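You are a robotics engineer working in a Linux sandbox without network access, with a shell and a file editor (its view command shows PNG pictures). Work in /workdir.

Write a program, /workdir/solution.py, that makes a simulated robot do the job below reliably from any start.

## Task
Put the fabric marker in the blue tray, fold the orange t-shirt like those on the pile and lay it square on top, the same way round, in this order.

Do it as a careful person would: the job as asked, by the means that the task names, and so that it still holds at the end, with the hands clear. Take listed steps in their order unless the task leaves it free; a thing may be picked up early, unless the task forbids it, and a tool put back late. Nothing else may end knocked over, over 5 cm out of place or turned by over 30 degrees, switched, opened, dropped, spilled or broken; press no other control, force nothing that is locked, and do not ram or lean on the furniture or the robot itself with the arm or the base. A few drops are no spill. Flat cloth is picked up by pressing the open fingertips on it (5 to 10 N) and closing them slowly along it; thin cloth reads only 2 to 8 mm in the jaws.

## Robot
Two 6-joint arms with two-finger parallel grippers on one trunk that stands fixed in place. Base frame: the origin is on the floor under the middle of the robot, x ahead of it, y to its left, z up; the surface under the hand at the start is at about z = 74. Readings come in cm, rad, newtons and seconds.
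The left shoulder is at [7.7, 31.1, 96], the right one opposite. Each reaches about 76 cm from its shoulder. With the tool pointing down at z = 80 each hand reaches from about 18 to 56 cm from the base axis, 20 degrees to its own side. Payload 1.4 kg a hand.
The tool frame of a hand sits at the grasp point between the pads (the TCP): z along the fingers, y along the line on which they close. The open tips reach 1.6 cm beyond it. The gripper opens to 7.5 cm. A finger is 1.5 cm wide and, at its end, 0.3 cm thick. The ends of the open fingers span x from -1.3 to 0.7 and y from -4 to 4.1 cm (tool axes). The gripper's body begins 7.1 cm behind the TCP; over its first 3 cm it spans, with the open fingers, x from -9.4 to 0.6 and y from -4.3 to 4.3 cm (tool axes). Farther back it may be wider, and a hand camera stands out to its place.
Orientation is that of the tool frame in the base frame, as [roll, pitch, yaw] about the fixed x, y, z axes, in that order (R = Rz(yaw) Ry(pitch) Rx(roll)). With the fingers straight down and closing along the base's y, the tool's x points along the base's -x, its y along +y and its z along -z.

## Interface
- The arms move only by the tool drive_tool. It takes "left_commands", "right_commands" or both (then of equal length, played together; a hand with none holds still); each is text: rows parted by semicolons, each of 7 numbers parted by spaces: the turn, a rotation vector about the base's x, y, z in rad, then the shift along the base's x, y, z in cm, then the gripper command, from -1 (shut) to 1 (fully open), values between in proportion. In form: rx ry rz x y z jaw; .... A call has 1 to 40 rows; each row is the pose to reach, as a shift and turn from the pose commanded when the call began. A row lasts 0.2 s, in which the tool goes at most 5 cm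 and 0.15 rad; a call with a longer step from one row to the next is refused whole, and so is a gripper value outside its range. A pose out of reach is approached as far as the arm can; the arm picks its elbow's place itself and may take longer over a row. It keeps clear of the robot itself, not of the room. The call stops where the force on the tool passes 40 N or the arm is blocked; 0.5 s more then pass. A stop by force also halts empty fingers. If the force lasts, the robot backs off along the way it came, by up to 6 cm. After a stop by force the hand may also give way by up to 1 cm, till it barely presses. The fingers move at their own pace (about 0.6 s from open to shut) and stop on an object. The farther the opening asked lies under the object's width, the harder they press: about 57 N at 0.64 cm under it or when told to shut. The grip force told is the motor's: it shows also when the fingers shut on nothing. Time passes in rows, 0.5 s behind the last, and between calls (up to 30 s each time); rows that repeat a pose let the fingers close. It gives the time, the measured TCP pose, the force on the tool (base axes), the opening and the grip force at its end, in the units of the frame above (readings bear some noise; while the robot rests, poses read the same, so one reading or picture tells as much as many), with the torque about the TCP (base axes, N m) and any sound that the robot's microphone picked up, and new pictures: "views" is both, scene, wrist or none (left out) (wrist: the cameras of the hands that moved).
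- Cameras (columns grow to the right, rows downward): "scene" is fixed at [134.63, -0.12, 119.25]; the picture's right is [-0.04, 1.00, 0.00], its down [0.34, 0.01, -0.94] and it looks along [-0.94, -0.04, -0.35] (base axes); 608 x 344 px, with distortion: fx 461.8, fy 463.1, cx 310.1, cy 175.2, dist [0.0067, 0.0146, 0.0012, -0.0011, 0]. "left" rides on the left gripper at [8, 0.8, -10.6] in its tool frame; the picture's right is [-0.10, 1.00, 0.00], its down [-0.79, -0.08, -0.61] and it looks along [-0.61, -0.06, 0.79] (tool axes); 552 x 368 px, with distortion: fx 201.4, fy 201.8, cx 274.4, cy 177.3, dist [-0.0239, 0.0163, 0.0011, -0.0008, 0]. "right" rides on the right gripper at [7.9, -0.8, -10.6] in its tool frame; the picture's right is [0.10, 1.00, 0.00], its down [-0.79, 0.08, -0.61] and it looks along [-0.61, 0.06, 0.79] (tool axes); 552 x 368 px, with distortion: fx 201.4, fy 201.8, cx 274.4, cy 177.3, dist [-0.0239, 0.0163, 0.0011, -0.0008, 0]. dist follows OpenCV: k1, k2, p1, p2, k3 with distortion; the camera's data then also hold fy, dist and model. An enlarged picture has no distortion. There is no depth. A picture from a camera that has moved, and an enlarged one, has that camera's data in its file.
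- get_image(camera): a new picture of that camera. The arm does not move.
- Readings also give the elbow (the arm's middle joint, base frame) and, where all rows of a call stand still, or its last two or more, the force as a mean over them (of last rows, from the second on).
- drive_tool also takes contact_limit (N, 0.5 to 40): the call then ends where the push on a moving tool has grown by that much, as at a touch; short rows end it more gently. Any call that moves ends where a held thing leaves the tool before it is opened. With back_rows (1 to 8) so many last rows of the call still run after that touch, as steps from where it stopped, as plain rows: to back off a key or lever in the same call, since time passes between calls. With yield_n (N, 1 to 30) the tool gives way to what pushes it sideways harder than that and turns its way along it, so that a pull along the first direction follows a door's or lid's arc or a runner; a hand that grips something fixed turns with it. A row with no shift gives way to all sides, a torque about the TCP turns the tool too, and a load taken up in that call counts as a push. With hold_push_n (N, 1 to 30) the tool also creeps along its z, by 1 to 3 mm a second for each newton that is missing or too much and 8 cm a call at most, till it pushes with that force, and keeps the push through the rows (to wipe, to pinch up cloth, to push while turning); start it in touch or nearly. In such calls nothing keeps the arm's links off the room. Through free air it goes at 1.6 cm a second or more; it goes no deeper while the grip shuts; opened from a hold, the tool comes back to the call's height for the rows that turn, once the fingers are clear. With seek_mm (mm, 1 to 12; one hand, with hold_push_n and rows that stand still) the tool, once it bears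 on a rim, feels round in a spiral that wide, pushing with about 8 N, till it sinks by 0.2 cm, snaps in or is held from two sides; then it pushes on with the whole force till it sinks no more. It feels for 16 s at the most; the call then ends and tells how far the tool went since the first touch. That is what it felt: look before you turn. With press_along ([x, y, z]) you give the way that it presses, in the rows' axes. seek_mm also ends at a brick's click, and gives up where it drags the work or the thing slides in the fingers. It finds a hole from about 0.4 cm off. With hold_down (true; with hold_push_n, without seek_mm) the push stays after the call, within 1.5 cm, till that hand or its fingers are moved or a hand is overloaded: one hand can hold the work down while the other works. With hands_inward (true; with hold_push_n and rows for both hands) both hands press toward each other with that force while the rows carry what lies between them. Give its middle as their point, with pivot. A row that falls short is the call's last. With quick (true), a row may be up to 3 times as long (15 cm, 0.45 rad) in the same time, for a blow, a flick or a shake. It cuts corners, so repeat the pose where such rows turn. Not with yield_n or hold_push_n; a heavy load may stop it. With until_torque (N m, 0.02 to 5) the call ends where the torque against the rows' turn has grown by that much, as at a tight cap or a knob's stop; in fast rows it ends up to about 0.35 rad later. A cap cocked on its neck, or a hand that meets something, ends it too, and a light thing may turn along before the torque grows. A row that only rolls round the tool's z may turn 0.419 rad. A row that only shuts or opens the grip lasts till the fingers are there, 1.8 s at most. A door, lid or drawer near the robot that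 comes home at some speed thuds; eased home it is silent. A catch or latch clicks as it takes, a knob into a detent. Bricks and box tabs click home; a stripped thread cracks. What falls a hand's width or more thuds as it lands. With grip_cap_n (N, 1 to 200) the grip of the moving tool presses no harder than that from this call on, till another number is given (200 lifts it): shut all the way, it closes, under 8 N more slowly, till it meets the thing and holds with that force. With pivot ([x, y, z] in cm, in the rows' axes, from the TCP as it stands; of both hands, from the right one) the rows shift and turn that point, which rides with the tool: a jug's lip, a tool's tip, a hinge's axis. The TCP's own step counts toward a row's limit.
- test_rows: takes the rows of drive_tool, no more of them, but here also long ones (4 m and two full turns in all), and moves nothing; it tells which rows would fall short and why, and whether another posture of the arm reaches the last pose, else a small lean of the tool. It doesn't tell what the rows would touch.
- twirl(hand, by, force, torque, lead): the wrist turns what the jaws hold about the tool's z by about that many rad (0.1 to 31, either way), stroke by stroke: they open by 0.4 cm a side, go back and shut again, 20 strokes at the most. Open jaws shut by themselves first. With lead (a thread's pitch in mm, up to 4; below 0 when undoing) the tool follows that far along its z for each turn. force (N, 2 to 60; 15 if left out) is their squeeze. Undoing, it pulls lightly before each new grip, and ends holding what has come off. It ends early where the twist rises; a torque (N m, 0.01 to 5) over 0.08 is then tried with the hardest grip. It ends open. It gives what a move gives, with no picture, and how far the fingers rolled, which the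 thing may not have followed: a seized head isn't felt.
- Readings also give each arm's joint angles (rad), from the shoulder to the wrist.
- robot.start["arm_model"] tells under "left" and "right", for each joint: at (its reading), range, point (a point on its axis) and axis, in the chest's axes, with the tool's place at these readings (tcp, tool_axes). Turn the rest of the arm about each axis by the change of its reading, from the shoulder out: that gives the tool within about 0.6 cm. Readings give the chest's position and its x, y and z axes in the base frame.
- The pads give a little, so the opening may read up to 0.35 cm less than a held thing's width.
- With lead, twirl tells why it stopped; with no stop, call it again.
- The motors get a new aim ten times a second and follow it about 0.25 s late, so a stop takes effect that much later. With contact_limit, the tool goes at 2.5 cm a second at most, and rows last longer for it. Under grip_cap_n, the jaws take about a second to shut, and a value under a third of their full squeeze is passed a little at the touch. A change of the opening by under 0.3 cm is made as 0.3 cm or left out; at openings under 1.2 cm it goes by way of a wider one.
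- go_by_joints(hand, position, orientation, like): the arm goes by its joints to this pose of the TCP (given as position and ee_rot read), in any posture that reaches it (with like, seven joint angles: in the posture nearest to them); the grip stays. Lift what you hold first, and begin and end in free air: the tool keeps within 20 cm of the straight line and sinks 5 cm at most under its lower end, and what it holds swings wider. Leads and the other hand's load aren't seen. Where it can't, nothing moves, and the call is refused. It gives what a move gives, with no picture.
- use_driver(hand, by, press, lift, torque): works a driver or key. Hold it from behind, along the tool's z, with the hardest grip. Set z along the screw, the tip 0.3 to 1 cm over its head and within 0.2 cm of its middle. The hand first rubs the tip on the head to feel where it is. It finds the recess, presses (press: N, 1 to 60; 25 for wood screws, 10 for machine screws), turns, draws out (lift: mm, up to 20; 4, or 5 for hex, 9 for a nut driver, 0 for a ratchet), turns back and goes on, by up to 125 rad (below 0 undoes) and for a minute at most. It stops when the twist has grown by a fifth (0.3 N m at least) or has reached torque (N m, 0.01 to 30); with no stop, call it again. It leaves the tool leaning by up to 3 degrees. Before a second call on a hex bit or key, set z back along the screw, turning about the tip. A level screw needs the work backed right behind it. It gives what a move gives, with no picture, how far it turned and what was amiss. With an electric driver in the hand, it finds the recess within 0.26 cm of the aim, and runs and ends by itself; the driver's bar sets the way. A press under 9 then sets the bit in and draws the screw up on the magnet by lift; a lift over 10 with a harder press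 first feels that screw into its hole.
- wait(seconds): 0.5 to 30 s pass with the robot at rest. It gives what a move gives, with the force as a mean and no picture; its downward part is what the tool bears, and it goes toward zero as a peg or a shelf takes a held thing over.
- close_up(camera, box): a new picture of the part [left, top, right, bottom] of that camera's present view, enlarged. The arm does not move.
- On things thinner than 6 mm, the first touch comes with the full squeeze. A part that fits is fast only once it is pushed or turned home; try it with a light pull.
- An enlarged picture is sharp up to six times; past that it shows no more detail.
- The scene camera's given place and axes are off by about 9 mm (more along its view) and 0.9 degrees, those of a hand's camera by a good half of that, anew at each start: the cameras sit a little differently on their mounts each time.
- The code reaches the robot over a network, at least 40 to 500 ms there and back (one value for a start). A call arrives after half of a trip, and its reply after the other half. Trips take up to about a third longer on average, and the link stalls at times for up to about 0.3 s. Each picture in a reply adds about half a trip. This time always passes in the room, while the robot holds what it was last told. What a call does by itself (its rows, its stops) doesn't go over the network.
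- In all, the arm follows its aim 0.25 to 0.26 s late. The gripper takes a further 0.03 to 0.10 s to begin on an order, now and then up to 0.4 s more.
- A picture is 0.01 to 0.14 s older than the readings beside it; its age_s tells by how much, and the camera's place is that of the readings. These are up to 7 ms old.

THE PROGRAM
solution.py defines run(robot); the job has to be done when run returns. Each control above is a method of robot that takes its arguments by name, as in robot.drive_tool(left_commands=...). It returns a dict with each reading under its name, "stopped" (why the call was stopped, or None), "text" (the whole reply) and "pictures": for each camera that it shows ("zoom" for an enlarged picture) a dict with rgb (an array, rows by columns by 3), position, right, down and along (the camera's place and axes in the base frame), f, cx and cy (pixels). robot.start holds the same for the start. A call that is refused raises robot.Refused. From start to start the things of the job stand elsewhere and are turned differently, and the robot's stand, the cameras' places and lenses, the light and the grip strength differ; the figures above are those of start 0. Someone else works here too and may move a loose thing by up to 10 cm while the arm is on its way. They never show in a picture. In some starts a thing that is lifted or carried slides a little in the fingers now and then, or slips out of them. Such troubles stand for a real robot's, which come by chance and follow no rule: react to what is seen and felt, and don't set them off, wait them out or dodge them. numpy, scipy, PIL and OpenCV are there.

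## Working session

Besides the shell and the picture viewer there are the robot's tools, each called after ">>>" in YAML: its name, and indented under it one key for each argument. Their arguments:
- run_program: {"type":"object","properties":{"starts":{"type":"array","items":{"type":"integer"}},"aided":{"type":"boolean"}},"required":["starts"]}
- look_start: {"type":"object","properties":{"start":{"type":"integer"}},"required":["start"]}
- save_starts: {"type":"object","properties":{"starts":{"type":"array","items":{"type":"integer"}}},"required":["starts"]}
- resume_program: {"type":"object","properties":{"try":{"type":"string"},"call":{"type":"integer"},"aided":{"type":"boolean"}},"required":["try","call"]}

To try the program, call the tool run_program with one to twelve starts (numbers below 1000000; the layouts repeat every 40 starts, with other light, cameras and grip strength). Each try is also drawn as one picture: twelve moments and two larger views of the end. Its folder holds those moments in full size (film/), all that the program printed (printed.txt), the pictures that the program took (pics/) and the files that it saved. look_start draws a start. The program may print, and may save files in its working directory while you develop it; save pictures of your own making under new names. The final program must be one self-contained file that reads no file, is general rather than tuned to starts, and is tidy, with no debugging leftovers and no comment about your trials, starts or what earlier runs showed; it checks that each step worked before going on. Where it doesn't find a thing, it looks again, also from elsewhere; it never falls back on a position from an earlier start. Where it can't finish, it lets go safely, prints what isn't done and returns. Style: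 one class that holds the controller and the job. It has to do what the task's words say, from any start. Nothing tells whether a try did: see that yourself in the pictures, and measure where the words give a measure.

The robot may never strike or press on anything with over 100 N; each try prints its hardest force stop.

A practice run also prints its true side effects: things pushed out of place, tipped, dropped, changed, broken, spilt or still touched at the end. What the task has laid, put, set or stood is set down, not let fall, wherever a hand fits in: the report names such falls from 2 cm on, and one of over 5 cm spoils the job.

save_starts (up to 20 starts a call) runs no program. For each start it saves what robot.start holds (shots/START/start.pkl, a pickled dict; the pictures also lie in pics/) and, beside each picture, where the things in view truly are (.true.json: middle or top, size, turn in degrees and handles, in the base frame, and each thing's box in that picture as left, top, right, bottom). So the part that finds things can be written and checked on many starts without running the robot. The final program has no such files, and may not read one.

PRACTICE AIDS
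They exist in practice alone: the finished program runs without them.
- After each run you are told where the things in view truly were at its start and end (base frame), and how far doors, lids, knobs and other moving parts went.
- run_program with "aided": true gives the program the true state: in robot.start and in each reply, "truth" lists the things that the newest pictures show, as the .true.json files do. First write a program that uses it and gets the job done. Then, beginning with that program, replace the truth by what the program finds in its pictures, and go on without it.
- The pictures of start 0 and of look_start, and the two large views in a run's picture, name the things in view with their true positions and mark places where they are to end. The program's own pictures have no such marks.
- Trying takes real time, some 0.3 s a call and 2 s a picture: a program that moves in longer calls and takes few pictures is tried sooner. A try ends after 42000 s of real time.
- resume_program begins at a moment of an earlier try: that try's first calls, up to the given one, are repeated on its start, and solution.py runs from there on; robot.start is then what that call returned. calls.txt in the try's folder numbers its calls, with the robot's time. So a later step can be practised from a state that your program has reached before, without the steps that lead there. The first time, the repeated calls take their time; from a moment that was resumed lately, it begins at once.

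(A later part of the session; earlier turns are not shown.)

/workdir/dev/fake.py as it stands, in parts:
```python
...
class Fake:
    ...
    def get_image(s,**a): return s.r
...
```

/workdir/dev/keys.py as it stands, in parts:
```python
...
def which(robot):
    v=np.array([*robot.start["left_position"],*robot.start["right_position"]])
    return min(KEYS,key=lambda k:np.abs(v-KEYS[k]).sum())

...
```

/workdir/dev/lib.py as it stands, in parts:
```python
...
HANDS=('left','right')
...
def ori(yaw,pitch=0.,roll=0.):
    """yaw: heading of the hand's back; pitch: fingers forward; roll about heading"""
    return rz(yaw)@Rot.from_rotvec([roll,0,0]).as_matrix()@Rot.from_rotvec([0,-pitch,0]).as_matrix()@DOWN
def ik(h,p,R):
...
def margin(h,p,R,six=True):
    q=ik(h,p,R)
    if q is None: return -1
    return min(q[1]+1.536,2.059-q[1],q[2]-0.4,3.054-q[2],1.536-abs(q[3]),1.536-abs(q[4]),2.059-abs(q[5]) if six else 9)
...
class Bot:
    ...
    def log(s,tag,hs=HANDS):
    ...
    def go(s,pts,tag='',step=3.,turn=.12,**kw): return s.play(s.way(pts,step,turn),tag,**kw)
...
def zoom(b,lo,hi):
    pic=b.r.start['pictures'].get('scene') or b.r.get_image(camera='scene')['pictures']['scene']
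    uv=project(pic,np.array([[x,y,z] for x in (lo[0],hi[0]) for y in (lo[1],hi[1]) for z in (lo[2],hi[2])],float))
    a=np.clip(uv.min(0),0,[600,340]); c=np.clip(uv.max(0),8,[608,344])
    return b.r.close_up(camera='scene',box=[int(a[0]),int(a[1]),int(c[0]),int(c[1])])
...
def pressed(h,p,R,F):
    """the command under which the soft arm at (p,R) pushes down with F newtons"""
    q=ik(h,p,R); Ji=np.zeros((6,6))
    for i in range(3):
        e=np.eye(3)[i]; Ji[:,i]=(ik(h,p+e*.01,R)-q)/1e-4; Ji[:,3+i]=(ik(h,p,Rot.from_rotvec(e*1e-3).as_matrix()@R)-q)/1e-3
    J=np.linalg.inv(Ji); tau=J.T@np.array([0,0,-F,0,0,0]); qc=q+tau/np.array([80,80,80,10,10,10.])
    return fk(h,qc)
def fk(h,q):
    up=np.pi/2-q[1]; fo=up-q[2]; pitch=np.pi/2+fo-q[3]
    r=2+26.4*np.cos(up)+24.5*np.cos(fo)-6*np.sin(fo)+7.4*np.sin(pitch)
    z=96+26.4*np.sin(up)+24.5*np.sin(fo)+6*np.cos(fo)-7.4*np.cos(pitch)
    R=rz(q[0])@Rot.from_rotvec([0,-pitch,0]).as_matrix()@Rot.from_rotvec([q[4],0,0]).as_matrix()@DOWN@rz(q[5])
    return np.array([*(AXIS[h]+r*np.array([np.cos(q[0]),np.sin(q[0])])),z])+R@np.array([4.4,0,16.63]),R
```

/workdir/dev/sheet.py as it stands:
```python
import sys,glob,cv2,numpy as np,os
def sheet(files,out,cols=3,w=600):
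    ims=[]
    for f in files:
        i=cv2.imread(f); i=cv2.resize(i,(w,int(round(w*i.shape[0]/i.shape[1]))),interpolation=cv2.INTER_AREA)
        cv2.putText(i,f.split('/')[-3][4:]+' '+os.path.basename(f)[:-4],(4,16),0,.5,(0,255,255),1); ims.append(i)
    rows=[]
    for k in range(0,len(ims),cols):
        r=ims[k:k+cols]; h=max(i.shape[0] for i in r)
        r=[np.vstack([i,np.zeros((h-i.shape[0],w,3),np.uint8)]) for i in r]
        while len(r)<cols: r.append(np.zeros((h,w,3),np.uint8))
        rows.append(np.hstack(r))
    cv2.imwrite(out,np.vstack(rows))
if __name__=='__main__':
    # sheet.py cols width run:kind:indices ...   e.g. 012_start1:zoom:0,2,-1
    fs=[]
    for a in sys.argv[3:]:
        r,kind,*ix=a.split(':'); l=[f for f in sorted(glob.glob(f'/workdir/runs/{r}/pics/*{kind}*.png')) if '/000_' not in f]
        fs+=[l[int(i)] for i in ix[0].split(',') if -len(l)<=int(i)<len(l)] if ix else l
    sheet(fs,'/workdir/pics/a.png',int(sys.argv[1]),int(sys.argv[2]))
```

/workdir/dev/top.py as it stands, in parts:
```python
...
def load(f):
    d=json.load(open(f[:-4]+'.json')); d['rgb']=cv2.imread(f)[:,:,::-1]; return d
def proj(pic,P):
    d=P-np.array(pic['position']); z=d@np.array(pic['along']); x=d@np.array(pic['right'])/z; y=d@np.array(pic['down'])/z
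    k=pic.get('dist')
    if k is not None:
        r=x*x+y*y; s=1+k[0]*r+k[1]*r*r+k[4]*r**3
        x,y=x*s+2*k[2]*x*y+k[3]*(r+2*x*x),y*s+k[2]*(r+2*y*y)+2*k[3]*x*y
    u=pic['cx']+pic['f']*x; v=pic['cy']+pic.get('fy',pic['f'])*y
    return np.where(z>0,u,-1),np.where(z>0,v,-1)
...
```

View /workdir/pics/a.png

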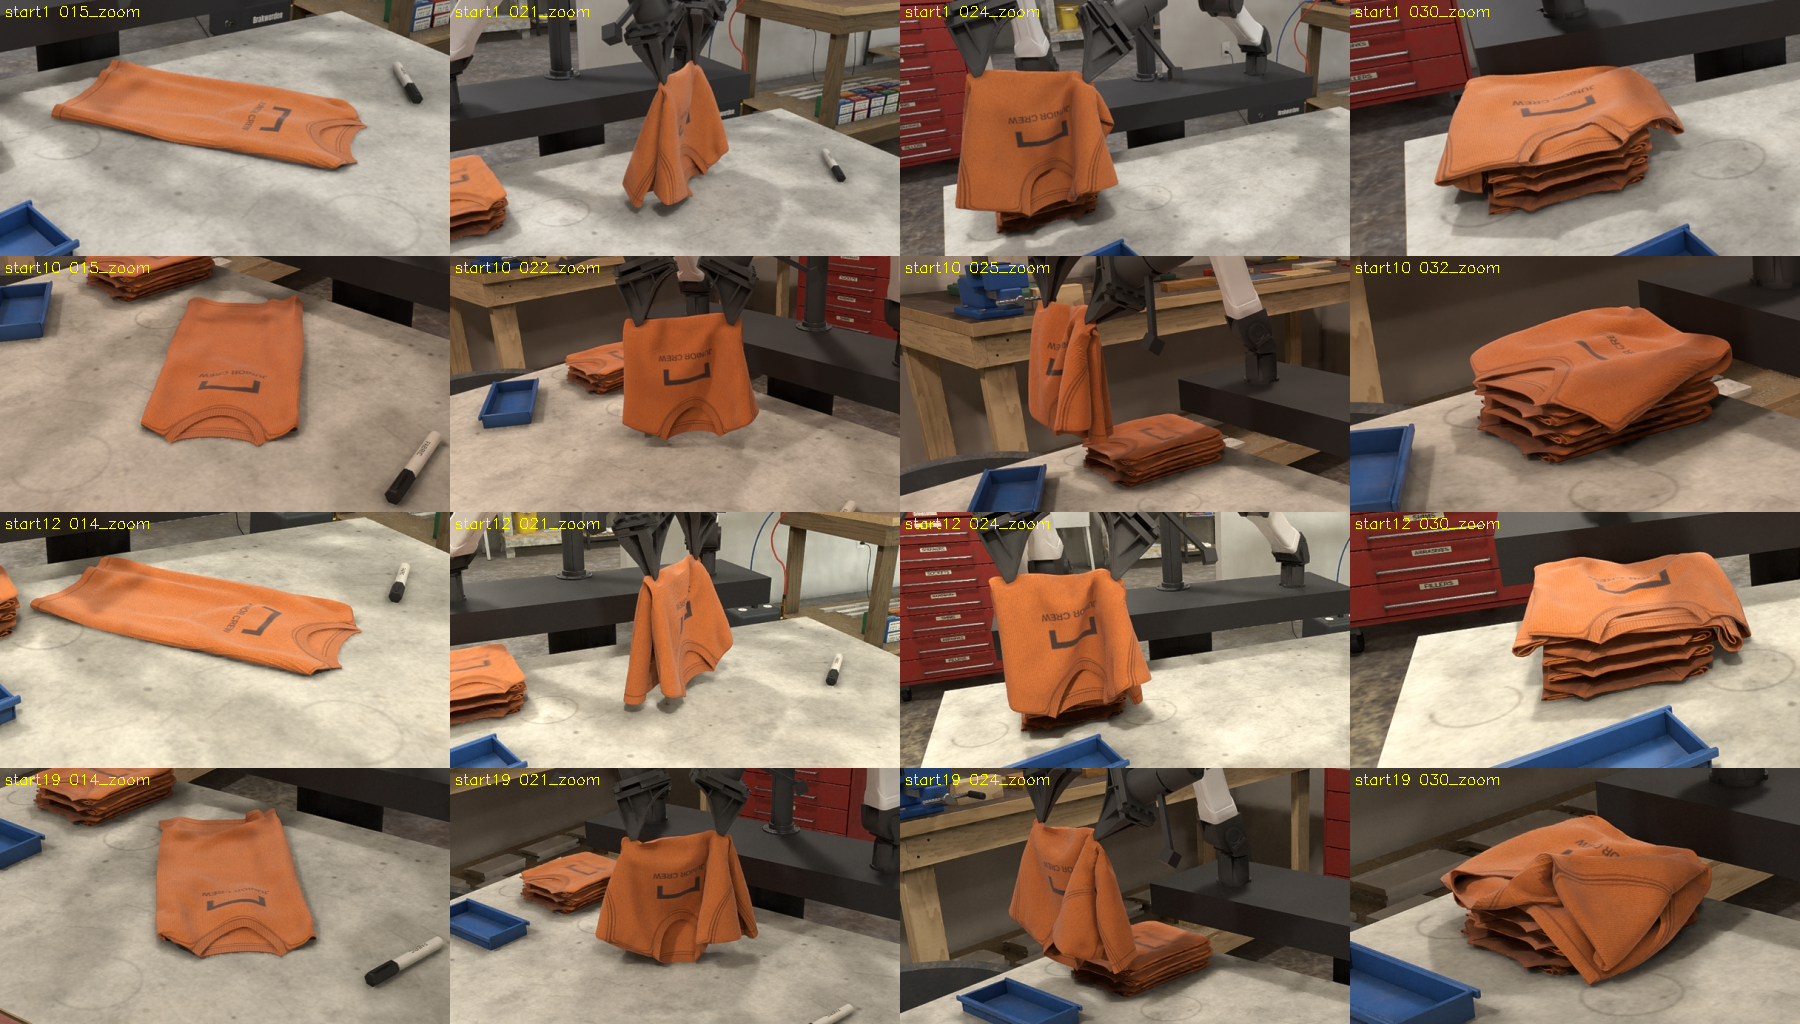

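```bash
cd /workdir && cat > dev/c1.py <<'E'
import pickle
def unit(a): return np.array([np.cos(a),np.sin(a),0])
Z=np.array([0,0,1.])
def run(robot):
    b=Bot(robot); k=which(robot); rng=np.random.default_rng(1); rec=[]
    def keep(tag):
        rec.append((tag,{x:v for x,v in b.last.items() if x!='text'},{h:b.cmd[h] for h in HANDS})); pickle.dump(rec,open('rec.pkl','wb'))
    park={'left':([24,46,100],ori(.3),7.5),'right':([24,-46,100],ori(-.3),7.5)}
    b.go({h:[park[h]] for h in HANDS},'park',step=4.5,turn=.14)
    b.last=robot.get_image(camera='scene'); keep('scene')
    b.last=zoom(b,[15,-50,74],[68,48,81]); keep('zoom')
    for h,sg in (('left',1),('right',-1)):
        n=0
        while n<14:
            p=np.array([rng.uniform(25,50),sg*rng.uniform(-8,40),rng.uniform(91,106)])
            d=np.array([48,0])-p[:2]; yaw=np.arctan2(d[1],d[0])+rng.uniform(-.5,.5); R=ori(yaw,rng.uniform(-.55,.25),rng.uniform(-.3,.3))
            if margin(h,p,R)<.15 or (p-R@[4.4,0,16.6])[0]<20: continue
            n+=1; b.go({h:[(p,R,7.5)]},'v',step=4.8,turn=.145,views='wrist'); keep('v'+h)
        b.go({h:[park[h]]},'park',step=4.5,turn=.14)
    th=.0713; eu=unit(th); ev=unit(th+np.pi/2); O=np.array([19.7,-.6,0])
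    U={'left':40.,'right':2.2}; P={h:O+eu*U[h]+ev*9.7 for h in HANDS}; pit={'left':.42,'right':-.38}; R={h:ori(th,pit[h]) for h in HANDS}; w=3.2
    b.go({'left':[([32,25,95],ori(0),w),(P['left']+Z*88,R['left'],w)],'right':[([30,-15,95],ori(0),w),(P['right']+Z*88-ev*5,R['right'],w)]},'above',step=4,views='wrist'); keep('hi')
    b.go({h:[(P[h]+Z*79,R[h],w)] for h in HANDS},'above',step=3,views='wrist'); keep('lo')
    for rl in (.12,-.12,0):
        R={h:ori(th,pit[h],rl) for h in HANDS}
        for w in (7.5,.6):
            b.go({h:[(P[h]+Z*79,R[h],None),(None,None,w)] for h in HANDS},'up',step=4)
            b.go({h:[(*pressed(h,P[h]+Z*75.9,R[h],7.),w)] for h in HANDS},'touch %.2f %.1f'%(rl,w),step=1.8); keep('touch %.2f %.1f'%(rl,w))
    b.go({h:[(P[h]+Z*82,R[h],None)] for h in HANDS},'up',step=4)
E
cat dev/lib.py dev/keys.py dev/c1.py > solution.py; python3 dev/fake.py 24; grep -c . out.txt; grep ' c=' out.txt | cut -c1-40; rm -f rec.pkl
```

```text
46
park c=29.3 t=2.3 real=0 | l p=[ 24.  46
above c=4.8 t=73.6 real=1 | l p=[58.91 1
above c=5.2 t=75.1 real=1 | l p=[58.91 1
up c=4.8 t=76.2 real=1 | l p=[58.91 11.9
touch 0.12 7.5 c=5.2 t=77.7 real=1 | l p
up c=4.8 t=79.0 real=1 | l p=[58.91 11.9
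touch 0.12 0.6 c=5.2 t=80.5 real=1 | l p
up c=5.6 t=82.0 real=1 | l p=[58.91 11.9
touch -0.12 7.5 c=6.0 t=83.7 real=1 | l 
up c=5.6 t=85.0 real=1 | l p=[58.91 11.9
touch -0.12 0.6 c=6.0 t=86.7 real=1 | l 
up c=5.2 t=88.0 real=1 | l p=[58.91 11.9
touch 0.00 7.5 c=5.6 t=89.5 real=1 | l p
up c=5.2 t=90.8 real=1 | l p=[58.91 11.9
touch 0.00 0.6 c=5.6 t=92.3 real=1 | l p
up c=4.1 t=93.6 real=1 | l p=[58.91 11.9
```

>>> run_program:
  starts: [1,16,24,25,38]

```text
start 1: the program ran to its end; ended at 99 s after 48 calls; force stops 0; side effects: none; picture: runs/013_start1/film.png
truly, at the start (base frame, cm): fabric marker middle [49.9, 38.8, 74.8], turned -33.0 degrees; blue tray top [62.7, -36.3, 74.4], turned -77.0 degrees; orange t-shirt middle [42.8, 1.0, 74.2], its own corners (two of the hem, then the upper outer ends) [[18.5, 16.0, 74.2], [20.9, -17.2, 74.2], [56.0, -23.3, 74.3], [52.5, 27.0, 74.3]], the middle of its top edge [63.1, 2.5, 74.2], 100% lying open; folded orange t-shirt middle [31.1, -35.8, 79.2], turned -91.0 degrees; folded orange t-shirt middle [31.0, -35.8, 77.1], turned -90.0 degrees; folded orange t-shirt middle [31.5, -36.6, 75.0], turned -93.0 degrees; blue tray middle [62.7, -36.3, 75.5], turned -77.0 degrees
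truly, at the end (base frame, cm): fabric marker middle [49.9, 38.8, 74.8], turned -33.0 degrees; blue tray top [62.7, -36.3, 74.4], turned -77.0 degrees; orange t-shirt middle [42.4, 1.0, 74.2], its own corners (two of the hem, then the upper outer ends) [[17.8, 15.2, 74.2], [20.8, -17.5, 74.2], [56.1, -23.1, 74.2], [51.5, 27.1, 74.2]], the middle of its top edge [62.6, 2.8, 74.2], 100% lying open

start 16: the program ran to its end; ended at 104 s after 48 calls; force stops 0; side effects: none; picture: runs/013_start16/film.png
truly, at the start (base frame, cm): fabric marker middle [47.2, 36.9, 74.8], turned -24.0 degrees; blue tray top [58.4, -38.3, 74.4], turned -88.0 degrees; orange t-shirt middle [42.8, 1.0, 74.2], its own corners (two of the hem, then the upper outer ends) [[18.5, 16.0, 74.2], [20.9, -17.2, 74.2], [56.0, -23.3, 74.3], [52.5, 27.0, 74.3]], the middle of its top edge [63.1, 2.5, 74.2], 100% lying open; folded orange t-shirt middle [31.0, -35.1, 79.2], turned -84.0 degrees; folded orange t-shirt middle [31.1, -34.6, 77.1], turned -83.0 degrees; folded orange t-shirt middle [31.8, -35.3, 75.0], turned -86.0 degrees; blue tray middle [58.4, -38.3, 75.5], turned -88.0 degrees
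truly, at the end (base frame, cm): fabric marker middle [47.2, 36.9, 74.8], turned -24.0 degrees; blue tray top [58.4, -38.3, 74.4], turned -88.0 degrees; orange t-shirt middle [42.6, 1.0, 74.2], its own corners (two of the hem, then the upper outer ends) [[18.0, 15.2, 74.2], [20.8, -17.3, 74.2], [56.1, -23.2, 74.2], [51.7, 27.0, 74.2]], the middle of its top edge [62.7, 2.7, 74.2], 100% lying open

start 24: the program ran to its end; ended at 111 s after 48 calls; force stops 0; side effects: none; picture: runs/013_start24/film.png
truly, at the start (base frame, cm): fabric marker middle [38.5, 41.1, 74.8], turned -1.0 degrees; blue tray top [61.9, -35.6, 74.4], turned -92.0 degrees; orange t-shirt middle [42.8, 1.0, 74.2], its own corners (two of the hem, then the upper outer ends) [[18.5, 16.0, 74.2], [20.9, -17.2, 74.2], [56.0, -23.3, 74.3], [52.5, 27.0, 74.3]], the middle of its top edge [63.1, 2.5, 74.2], 100% lying open; folded orange t-shirt middle [31.1, -30.5, 79.2], turned -97.0 degrees; folded orange t-shirt middle [30.9, -30.9, 77.1], turned -96.0 degrees; folded orange t-shirt middle [31.5, -31.7, 75.0], turned -98.0 degrees
truly, at the end (base frame, cm): fabric marker middle [38.5, 41.1, 74.8], turned -1.0 degrees; blue tray top [61.9, -35.6, 74.4], turned -92.0 degrees; orange t-shirt middle [42.5, 1.0, 74.2], its own corners (two of the hem, then the upper outer ends) [[17.9, 15.1, 74.2], [21.0, -17.5, 74.2], [56.2, -23.0, 74.2], [51.7, 27.0, 74.2]], the middle of its top edge [62.7, 3.0, 74.2], 100% lying open; folded orange t-shirt middle [30.9, -30.9, 77.1], turned -96.0 degrees; folded orange t-shirt middle [31.1, -30.5, 79.2], turned -97.0 degrees; folded orange t-shirt middle [31.5, -31.7, 75.0], turned -98.0 degrees

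start 25: the program ran to its end; ended at 95 s after 48 calls; force stops 0; side effects: none; picture: runs/013_start25/film.png
truly, at the start (base frame, cm): fabric marker middle [42.0, 38.2, 74.8], turned -32.0 degrees; blue tray top [55.4, -42.4, 74.4], turned -90.0 degrees; orange t-shirt middle [42.8, 1.0, 74.2], its own corners (two of the hem, then the upper outer ends) [[18.5, 16.0, 74.2], [20.9, -17.2, 74.2], [56.0, -23.3, 74.3], [52.5, 27.0, 74.3]], the middle of its top edge [63.1, 2.5, 74.2], 100% lying open; folded orange t-shirt middle [31.3, -37.8, 79.2], turned -91.0 degrees; folded orange t-shirt middle [31.2, -37.8, 77.1], turned -90.0 degrees; folded orange t-shirt middle [31.7, -38.6, 75.0], turned -93.0 degrees
truly, at the end (base frame, cm): fabric marker middle [42.0, 38.2, 74.8], turned -32.0 degrees; orange t-shirt middle [42.3, 0.9, 74.2], its own corners (two of the hem, then the upper outer ends) [[17.5, 14.8, 74.2], [20.8, -17.7, 74.2], [56.1, -23.1, 74.2], [51.1, 27.1, 74.2]], the middle of its top edge [62.4, 2.9, 74.2], 100% lying open

start 38: the program ran to its end; ended at 97 s after 48 calls; force stops 0; side effects: none; picture: runs/013_start38/film.png
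truly, at the start (base frame, cm): fabric marker middle [46.4, 39.8, 74.8], turned -13.0 degrees; blue tray top [59.6, -39.2, 74.4], turned -96.0 degrees; orange t-shirt middle [42.8, 1.0, 74.2], its own corners (two of the hem, then the upper outer ends) [[18.5, 16.0, 74.2], [20.9, -17.2, 74.2], [56.0, -23.3, 74.3], [52.5, 27.0, 74.3]], the middle of its top edge [63.1, 2.5, 74.2], 100% lying open; folded orange t-shirt middle [32.3, -35.6, 79.2], turned -89.0 degrees; folded orange t-shirt middle [32.4, -35.5, 77.1], turned -88.0 degrees; folded orange t-shirt middle [32.8, -36.2, 75.0], turned -91.0 degrees; blue tray middle [59.6, -39.2, 75.5], turned -96.0 degrees
truly, at the end (base frame, cm): fabric marker middle [46.4, 39.8, 74.8], turned -13.0 degrees; blue tray top [59.6, -39.2, 74.4], turned -96.0 degrees; orange t-shirt middle [42.5, 0.9, 74.2], its own corners (two of the hem, then the upper outer ends) [[17.9, 14.9, 74.2], [20.9, -17.4, 74.2], [56.2, -23.2, 74.2], [51.5, 26.9, 74.2]], the middle of its top edge [62.7, 2.8, 74.2], 100% lying open; folded orange t-shirt middle [32.4, -35.5, 77.1], turned -88.0 degrees; folded orange t-shirt middle [32.3, -35.6, 79.2], turned -89.0 degrees; folded orange t-shirt middle [32.8, -36.2, 75.0], turned -91.0 degrees
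```

```bash
cd /workdir; ls runs/013_start1; for k in 1 16 24 25 38; do grep touch runs/013_start$k/out.txt | sed 's/dp=[^]]*]//g; s/real=[0-9]*//; s/c=[0-9.]*//; s/g=[0-9]*//g; s/w=[0-9.]*//g; s/t=[0-9.]*//' ; echo; done
```

```text
calls.txt
film
film.png
out.txt
pics
printed.txt
rec.pkl
solution.py
touch 0.12 7.5    | l p=[58.2  12.01 76.45]  F=[-3.6  1.9 12.1]   | r p=[21.56  9.31 76.7 ]  F=[-0.6 -1.6 12. ]  
touch 0.12 0.6    | l p=[58.   12.16 76.07]  F=[-0.7 -0.8  6.4]   | r p=[21.79  9.05 76.38]  F=[1.2 0.8 8.3]  
touch -0.12 7.5    | l p=[58.07 12.3  76.27]  F=[-3.7  0.7 11.3]   | r p=[21.87  9.45 76.86]  F=[ 0.8 -1.9  9.9]  
touch -0.12 0.6    | l p=[57.89 12.31 76.04]  F=[-0.9  0.  10.2]   | r p=[21.84  9.35 76.5 ]  F=[4.2 1.8 8.8]  
touch 0.00 7.5    | l p=[57.83 12.22 76.09]  F=[-0.9  0.6  7.5]   | r p=[21.54  9.38 76.41]  F=[-0.8 -2.5  7.7]  
touch 0.00 0.6    | l p=[57.81 12.35 76.02]  F=[-5.5  0.5  9. ]   | r p=[21.69  9.34 76.39]  F=[-0.3 -2.3  9.4]  

touch 0.12 7.5    | l p=[57.98 12.11 76.25]  F=[-2.2  0.4  8.7]   | r p=[21.68  9.25 77.03]  F=[-0.1 -1.  11.4]  
touch 0.12 0.6    | l p=[57.92 12.11 76.03]  F=[-4.2  1.2  9.5]   | r p=[21.63  9.2  76.52]  F=[-0.9 -1.9  9.2]  
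touch -0.12 7.5    | l p=[57.65 12.31 76.29]  F=[-2.5  0.5  9.5]   | r p=[21.63  9.47 76.9 ]  F=[-1.4 -5.  10.7]  
touch -0.12 0.6    | l p=[57.86 12.13 75.82]  F=[-2.3  0.8  8.3]   | r p=[21.63  9.48 76.75]  F=[-0.7 -2.6  9.1]  
touch 0.00 7.5    | l p=[57.66 12.41 76.06]  F=[-0.8  0.2  8.8]   | r p=[21.55  9.55 76.77]  F=[1.5 1.  9.8]  
touch 0.00 0.6    | l p=[57.91 12.28 75.91]  F=[-0.2  1.  10.4]   | r p=[21.76  9.55 76.6 ]  F=[ 0.8 -0.8  8.7]  

touch 0.12 7.5    | l p=[58.05 12.2  76.4 ]  F=[-6.1  2.6  9.5]   | r p=[21.31  9.3  76.89]  F=[-1.4 -1.6 10.5]  
touch 0.12 0.6    | l p=[58.09 12.14 76.07]  F=[0.1 0.  8.2]   | r p=[21.57  9.12 76.31]  F=[-0.9 -2.4  9.1]  
touch -0.12 7.5    | l p=[57.89 12.25 76.22]  F=[ 0.5 -0.8 12.9]   | r p=[21.74  9.49 76.54]  F=[-1.5 -5.4  9.2]  
touch -0.12 0.6    | l p=[57.62 12.3  76.  ]  F=[-4.1  1.9  8.1]   | r p=[21.76  9.46 76.46]  F=[-0.6 -1.2  9.5]  
touch 0.00 7.5    | l p=[57.86 12.35 76.03]  F=[-1.8  1.4  7.6]   | r p=[21.47  9.4  76.6 ]  F=[ 0.1 -1.9 10.6]  
touch 0.00 0.6    | l p=[58.01 12.25 75.99]  F=[ 0.3  0.  10.2]   | r p=[21.57  9.34 76.39]  F=[-0.8 -1.8  9. ]  

touch 0.12 7.5    | l p=[58.19 12.26 76.1 ]  F=[-2.   1.  10.2]   | r p=[21.45  9.54 76.61]  F=[ 1.8  1.3 10.3]  
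touch 0.12 0.6    | l p=[57.94 12.41 75.76]  F=[-3.4  0.6  8.1]   | r p=[21.77  9.34 76.44]  F=[-1.3 -2.7  9.8]  
touch -0.12 7.5    | l p=[57.79 12.23 75.9 ]  F=[-1.3 -0.4  9.5]   | r p=[21.75  9.39 76.9 ]  F=[-1.3 -2.2  9.8]  
touch -0.12 0.6    | l p=[57.78 12.34 75.55]  F=[-6.4  1.7 10. ]   | r p=[21.82  9.35 76.33]  F=[1.2 0.8 9.5]  
touch 0.00 7.5    | l p=[57.81 12.48 75.63]  F=[-0.4 -0.3  9.7]   | r p=[21.5   9.28 76.6 ]  F=[-0.1 -1.9  8.7]  
touch 0.00 0.6    | l p=[57.85 12.42 75.64]  F=[-3.1  1.3  8.8]   | r p=[21.68  9.33 76.4 ]  F=[-0.9 -1.9  8. ]  

touch 0.12 7.5    | l p=[58.26 12.3  76.5 ]  F=[-1.9  2.   7.9]   | r p=[21.59  9.13 75.73]  F=[0.7 1.8 7.6]  
touch 0.12 0.6    | l p=[57.87 12.45 75.85]  F=[-5.1  1.6  7.8]   | r p=[21.72  9.13 75.72]  F=[-0.3 -0.6  7.1]  
touch -0.12 7.5    | l p=[57.75 12.37 76.12]  F=[-2.2  0.3  9.1]   | r p=[21.61  9.18 76.21]  F=[-0.4 -3.2  7.6]  
touch -0.12 0.6    | l p=[57.89 12.28 76.06]  F=[-1.7 -0.8  8.7]   | r p=[21.9   9.46 75.64]  F=[0.8 0.6 6.4]  
touch 0.00 7.5    | l p=[58.09 12.32 76.22]  F=[-2.1  0.1  7.3]   | r p=[21.58  9.36 75.97]  F=[1.4 0.2 6.3]  
touch 0.00 0.6    | l p=[57.82 12.3  75.94]  F=[-0.7  0.  10.6]   | r p=[21.49  9.1  75.64]  F=[ 0.4 -2.1  7.8]  
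```

```bash
cd /workdir && python3 dev/sheet.py 5 360 013_start24:left:0,1,2,3,4,5,6,7,14,15 013_start38:right:0,1,2,3,4,5,6,7,14,15
```

```text
(no output)
```

View /workdir/pics/a.png

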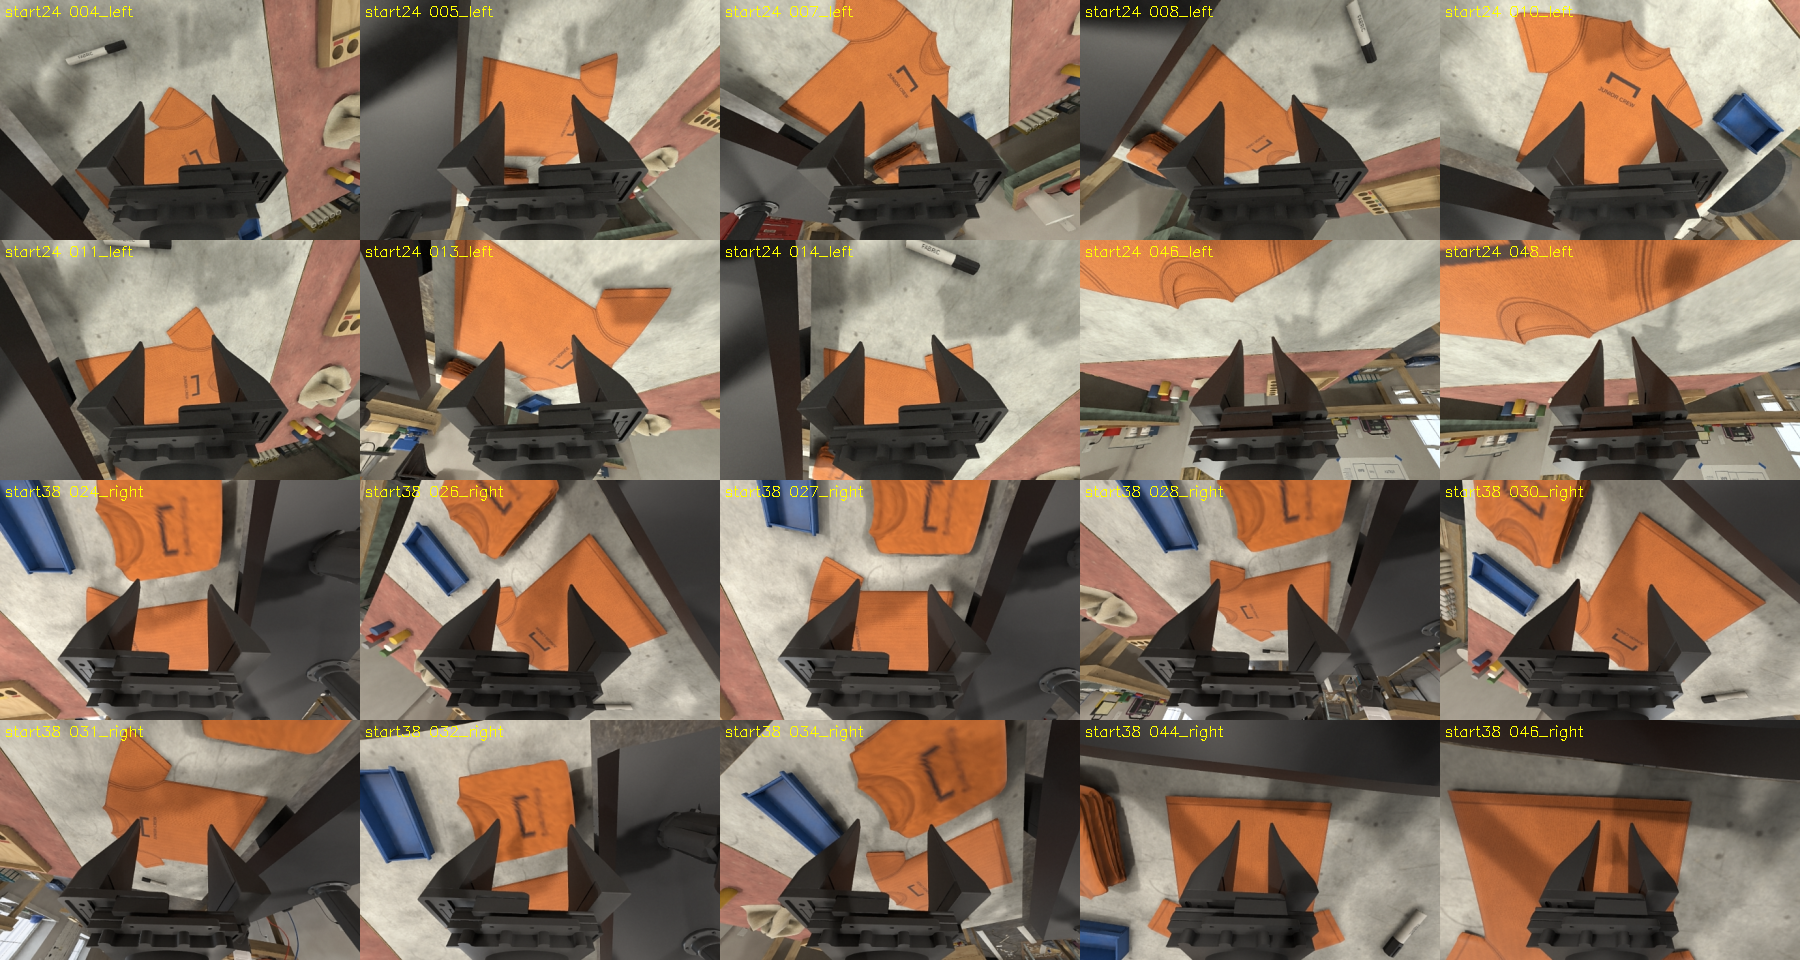

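```bash
cd /workdir && cat > dev/ba.py <<'E'
import pickle,sys,cv2,time,numpy as np
from scipy.optimize import least_squares
sys.path.insert(0,'/workdir/dev')
from lib import *
from top import proj
def views(run):
    out=[]
    for tag,r,cmd in pickle.load(open(f'/workdir/runs/{run}/rec.pkl','rb')):
        for c,p in r.get('pictures',{}).items():
            v=dict(p); v['cam']=c; v['tag']=tag
            if c in HANDS:
                v['p']=np.array(r[c+'_position']); v['R']=Rot.from_euler('xyz',r[c+'_ee_rot']).as_matrix(); v['q']=ik(c,v['p'],v['R']); v['qc']=ik(c,*cmd[c]); v['F']=r[c+'_force']; v['T']=r[c+'_torque']
            v['C']=np.array(v['position'],float); U,_,Vt=np.linalg.svd(np.array([v['right'],v['down'],v['along']]).T); v['M']=U@Vt
            out.append(v)
    return out
BOX=(15,78,-55,52); S=7.
def rect(v,z=74.):
    x0,x1,y0,y1=BOX; X,Y=np.meshgrid(np.arange(x0,x1,1/S),np.arange(y0,y1,1/S),indexing='ij')
    u,w=proj(v,np.stack([X,Y,np.full_like(X,z)],-1)); u=u.astype('f4'); w=w.astype('f4')
    im=cv2.remap(np.ascontiguousarray(v['rgb']),u,w,cv2.INTER_LINEAR); H,W=v['rgb'].shape[:2]
    return im,(u>2)&(u<W-3)&(w>2)&(w<H-3),u,w
def rays(v,uv):
    K=np.array([[v['f'],0,v['cx']],[0,v.get('fy',v['f']),v['cy']],[0,0,1]])
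    n=cv2.undistortPoints(np.array(uv,float).reshape(-1,1,2),K,np.array(v.get('dist',[0]*5),float)).reshape(-1,2)
    return np.c_[n,np.ones(len(n))]
sift=cv2.SIFT_create(contrastThreshold=.012,edgeThreshold=8)
def feats(v):
    im,ok,u,w=rect(v); g=cv2.cvtColor(im,cv2.COLOR_RGB2GRAY).astype('f4')
    lg=np.log(g+8); hp=np.clip(128+250*(lg-cv2.GaussianBlur(lg,(0,0),12)),0,255).astype('u1')
    ok=ok&(g>45); ok=cv2.erode(ok.astype('u1'),np.ones((7,7)))
    kp=sift.detect(hp,ok); kp=list({(round(k.pt[0]),round(k.pt[1]),round(k.size)):k for k in kp if k.size>2.6}.values())
    for k in kp: k.angle=0
    kp,d=sift.compute(hp,kp); pt=np.array([k.pt for k in kp],'f4').reshape(-1,2)
    uv=np.c_[cv2.remap(u,pt[:,:1],pt[:,1:],1),cv2.remap(w,pt[:,:1],pt[:,1:],1)]
    c=cv2.remap(cv2.blur(im,(9,9)),pt[:,:1],pt[:,1:],1)[:,0].astype(float)
    v['xy']=pt[:,::-1]/S+[BOX[0],BOX[2]]; v['d']=d/np.linalg.norm(d,axis=1,keepdims=True); v['ray']=rays(v,uv); v['z']=np.where(c[:,0]>1.45*c[:,1],74.45,74.); v['hp']=hp
def match(a,b):
    D=2-2*a['d']@b['d'].T; D[np.linalg.norm(a['xy'][:,None]-b['xy'][None],axis=2)>9]=4
    j=D.argmin(1); i=np.arange(len(j)); s=np.partition(D,1,axis=1)[:,:2]
    k=(D.argmin(0)[j]==i)&(s[:,0]<.7*s[:,1])&(s[:,0]<.35); i=i[k]; j=j[k]
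    if len(i)<10: return None
    H,m=cv2.findHomography(a['xy'][i],b['xy'][j],cv2.RANSAC,.3)
    if H is None or m.sum()<10: return None
    m=m[:,0]>0; return i[m],j[m]
def ground(C,M,ray,z):
    d=ray@M.T; return C+d*((z-C[2])/d[:,2])[:,None]
if __name__=='__main__':
  for run in sys.argv[1:]:
    t=time.time(); V=views(run)
    for v in V: feats(v)
    P=[(i,j,m) for i in range(len(V)) for j in range(i) if (m:=match(V[i],V[j])) is not None]
    n=np.zeros(len(V),int)
    for i,j,m in P: n[i]+=len(m[0]); n[j]+=len(m[0])
    print(run,time.time()-t,len(P),[len(v['xy']) for v in V],n)
    pickle.dump((V,P),open(f'/tmp/{run}.pkl','wb'))
E
python3 dev/ba.py 013_start24 013_start38 013_start1 013_start16 013_start25; python3 - <<'E'
import pickle,cv2,numpy as np
V,P=pickle.load(open('/tmp/013_start24.pkl','rb'))
ims=[]
for k in (1,4,6,16):
    im=cv2.cvtColor(V[k]['hp'],cv2.COLOR_GRAY2BGR)
    for i,j,m in P:
        if k in (i,j):
            for x,y in V[k]['xy'][m[0 if i==k else 1]]: cv2.circle(im,(int((y+55)*7),int((x-15)*7)),3,(0,0,255),1)
    ims.append(im)
cv2.imwrite('/workdir/pics/a.png',np.vstack([np.hstack(ims[:2]),np.hstack(ims[2:])]))
E
```

```text
013_start24 43.96410655975342 395 [1540, 1864, 846, 973, 864, 977, 998, 876, 795, 892, 1243, 1218, 1005, 755, 870, 817, 1007, 1146, 1294, 867, 1275, 811, 1032, 1165, 1314, 903, 946, 739, 1265, 1163, 1006, 439, 299, 317] [2871 3127 1037 1398 1272 1361 1394 1474  682 1010 1064 1718 1001  780 1099  649  405  673  699  545  736  537  293  238  724  735  551  550  252  899  523  789  108  336]
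013_start38 27.966790914535522 436 [1741, 2091, 1036, 898, 840, 933, 985, 924, 553, 756, 845, 898, 868, 781, 847, 616, 726, 1038, 863, 854, 1034, 726, 710, 826, 868, 803, 762, 744, 777, 873, 839, 374, 330, 241] [3407 3858 1426 2035 1529 2308 1868 2361  723 1657 1442 2033 1829 1241 1354  740  630 2006  948 1277 1742 1283  398  622 1762 1322 1388 1444  718 1439 1600  687  624  301]
013_start1 44.07003593444824 435 [968, 1276, 1610, 1262, 1017, 1255, 1332, 1412, 823, 1261, 1207, 1174, 1270, 929, 1003, 834, 1155, 1052, 1264, 1117, 1128, 925, 1072, 1114, 1276, 918, 934, 767, 1242, 1108, 979, 188, 331, 286] [1625 2369 1059 1248 1129 1579 1358 1523  455 1038 1262 1457 1208  787  906  483  535 1582  795 1040 1546 1118  411  615 1657 1156 1025 1181  612 1833 1349  205  364  278]
013_start16 26.91799235343933 431 [772, 979, 861, 725, 706, 848, 757, 805, 547, 575, 812, 846, 708, 674, 656, 604, 983, 923, 1220, 836, 1047, 692, 956, 890, 1104, 724, 762, 564, 1175, 1072, 832, 362, 281, 248] [1146 1468 1378 1244 1148 1551 1247 1606  578  979 1062 1514 1130 1033  776  603  665 1188  812  860 1110  801  417  437 1259  939  967  884  566 1209  893  517  185  270]
013_start25 35.18636918067932 482 [1025, 1404, 1484, 1224, 1236, 1356, 1259, 1450, 801, 1160, 1519, 1216, 1348, 963, 1045, 800, 735, 857, 769, 699, 830, 621, 796, 700, 808, 661, 697, 509, 844, 853, 813, 404, 285, 285] [1694 2659 1445 1731 1687 1866 1597 1922  697 1387 1406 1867 1475 1271 1357 1132 1040 2029 1382 1509 1760 1363  933  705 1793 1720 1623 1190  878 1779 1603  854  371  495]
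```

View /workdir/pics/a.png

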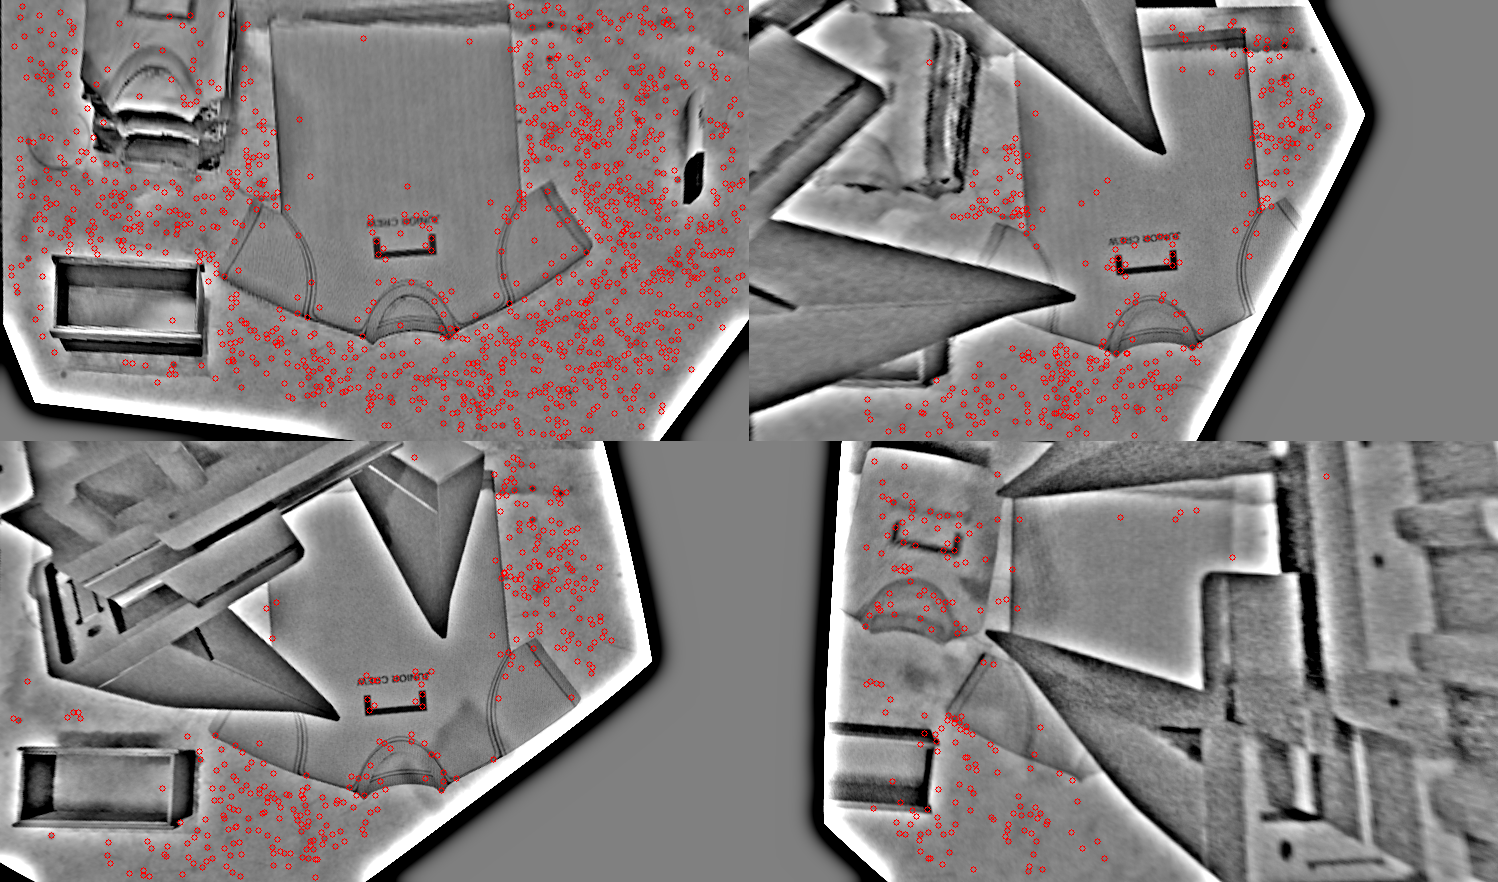

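```bash
cd /workdir && cat > dev/ba2.py <<'E'
from ba import *
def pairs(V,P):
    I,J,A,B,Zs=[],[],[],[],[]
    for i,j,(a,b) in P:
        k=V[i]['z'][a]<74.1; a=a[k]; b=b[k]
        if len(a)<8: continue
        if len(a)>30: k=np.random.default_rng(0).permutation(len(a))[:30]; a=a[k]; b=b[k]
        for x,y in zip(a,b):
            foot=lambda v,x:np.sum((v['C']-[*v['xy'][x],74])**2)/(v['C'][2]-74)/v['f']
            if foot(V[i],x)<foot(V[j],y): I.append(i);J.append(j);A.append(V[i]['ray'][x]);B.append(V[j]['ray'][y])
            else: I.append(j);J.append(i);A.append(V[j]['ray'][y]);B.append(V[i]['ray'][x])
    return map(np.array,(I,J,A,B))
def solve(V,P,pose,sig,extra=None,it=8):
    I,J,A,B=pairs(V,P); f=np.array([min(v['f'],700) for v in V])[J]
    def res(x):
        C,M=map(np.array,zip(*[pose(k,x) for k in range(len(V))]))
        d=np.einsum('nij,nj->ni',M[I],A); G=C[I]+d*((74-C[I,2])/d[:,2])[:,None]
        c=np.einsum('nij,ni->nj',M[J],G-C[J]); return (c[:,:2]/c[:,2:]-B[:,:2])*f[:,None]
    x=np.zeros(len(sig))
    for n in range(it):
        r=res(x); e=np.linalg.norm(r,axis=1); s=max(1.5*np.median(e),.5); w=(1/np.sqrt(1+(e/s)**2))[:,None]/2
        Jm=np.stack([((res(x+sig*1e-3*u)-r)*w).ravel()/1e-3 for u in np.eye(len(x))],1)
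        x=x+sig*np.linalg.solve(Jm.T@Jm+np.eye(len(x)),-Jm.T@(r*w).ravel()-x/sig)
    e=np.linalg.norm(res(x),axis=1); return x,e
def mount(v,p,R,m):
    c=v['R'].T@(v['C']-v['p']); M=v['R'].T@v['M']
    return p+R@(c+m[:3]),R@Rot.from_rotvec(m[3:]).as_matrix()@M
TOUCH={'1':(.022,0),'16':(-.036,.052),'24':(.016,.072),'25':(0,-.058),'38':(.085,-.095)}
if __name__=='__main__':
  for run in sys.argv[1:]:
    V,P=pickle.load(open(f'/tmp/013_start{run}.pkl','rb'))
    def tool(v,x):
        o=6+12*HANDS.index(v['cam']); return fk(v['cam'],v['q']+x[o:o+6])
    def pose(k,x):
        v=V[k]
        if v['cam'] not in HANDS: return v['C']+x[:3],Rot.from_rotvec(x[3:6]).as_matrix()@v['M']
        o=6+12*HANDS.index(v['cam']); return mount(v,*tool(v,x),x[o+6:o+12])
    sig=np.array([.8]*3+[.012]*3+([.015]*3+[.05]*3+[.3]*3+[.007]*3)*2)
    x,e=solve(V,P,pose,sig)
    print(run,'median px %.2f  90%% %.2f'%(np.median(e),np.percentile(e,90)),'scene',x[:3],np.degrees(x[3:6]))
    for n,h in enumerate(HANDS):
        o=6+12*n; v=[v for v in V if v['cam']==h and v['tag']=='lo'][0]; p,R=tool(v,x)
        print('  ',h,'dq',np.degrees(x[o:o+6]),'mount',x[o+6:o+9],np.degrees(x[o+9:o+12]),'dp',p-v['p'],'roll %.3f touch %.3f'%(R[2,1]-v['R'][2,1],TOUCH[run][n]))
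E
cd dev && time python3 ba2.py 1 16 24 25 38
```

```text
1 median px 1.40  90% 2.86 scene [1.57 2.24 0.96] [0.51 0.57 1.76]
   left dq [ 2.04  0.31  0.71  1.49 -0.66  0.55] mount [-0.05 -0.05 -0.18] [0.29 0.21 0.09] dp [-0.45  2.09 -0.82] roll 0.011 touch 0.022
   right dq [ 1.98  1.1  -1.15 -0.69 -1.7   2.56] mount [ 0.5  -0.51 -0.63] [-0.72 -0.6   0.27] dp [-0.75  0.87 -0.76] roll -0.022 touch 0.000
16 median px 1.37  90% 2.89 scene [2.63 2.14 1.23] [0.49 0.44 2.06]
   left dq [ 2.62  0.29  0.27  0.07 -3.02 -2.86] mount [-0.54 -0.67 -0.09] [ 0.06 -0.16  0.29] dp [ 0.31  1.45 -0.43] roll -0.060 touch -0.036
   right dq [ 1.77  0.35  0.01 -4.24 -1.26 -0.98] mount [ 1.52 -0.26 -1.21] [ 0.33 -0.21  0.23] dp [-0.17  1.44 -0.97] roll 0.046 touch 0.052
24 median px 1.13  90% 2.42 scene [-0.76  1.71 -0.6 ] [ 0.36 -0.66  1.34]
   left dq [ 1.66  0.46 -0.31  1.26 -0.62  0.98] mount [-0.26  0.09 -0.21] [-0.24 -0.55  0.05] dp [-0.04  1.6  -0.4 ] roll 0.008 touch 0.016
   right dq [ 1.04  0.37  0.24 -3.05  1.48 -4.67] mount [ 0.47 -0.43 -0.32] [-0.06 -0.19  0.11] dp [-0.5   0.91 -0.53] roll 0.078 touch 0.072
25 median px 1.54  90% 3.77 scene [ 0.16 -2.93  0.96] [ 0.02 -0.04 -1.21]
   left dq [-0.94  0.03  0.67 -2.38 -1.88  3.55] mount [ 0.57 -0.11 -0.32] [-0.28 -0.87  0.1 ] dp [ 0.13 -1.35 -0.17] roll -0.012 touch 0.000
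   right dq [-0.06  0.14  0.24  1.64 -4.    0.09] mount [ 0.79  0.15 -0.96] [ 0.1  -0.64 -0.06] dp [ 0.45 -1.34 -0.44] roll -0.070 touch -0.058
38 median px 1.41  90% 3.36 scene [-0.8  -1.61  1.63] [ 0.59 -0.91 -1.04]
   left dq [-1.75  0.91 -0.34  1.9   2.91  0.99] mount [ 0.71 -0.3  -0.24] [-0.17 -0.02  0.28] dp [-1.13 -0.39 -0.75] roll 0.068 touch 0.085
   right dq [-1.41  0.86  0.21  4.81 -0.12  2.52] mount [ 0.34 -0.04 -0.05] [-0.98 -0.94 -0.01] dp [-0.2  -1.95  0.09] roll -0.101 touch -0.095
real	0m8.446s
user	0m11.039s
sys	0m0.431s
```

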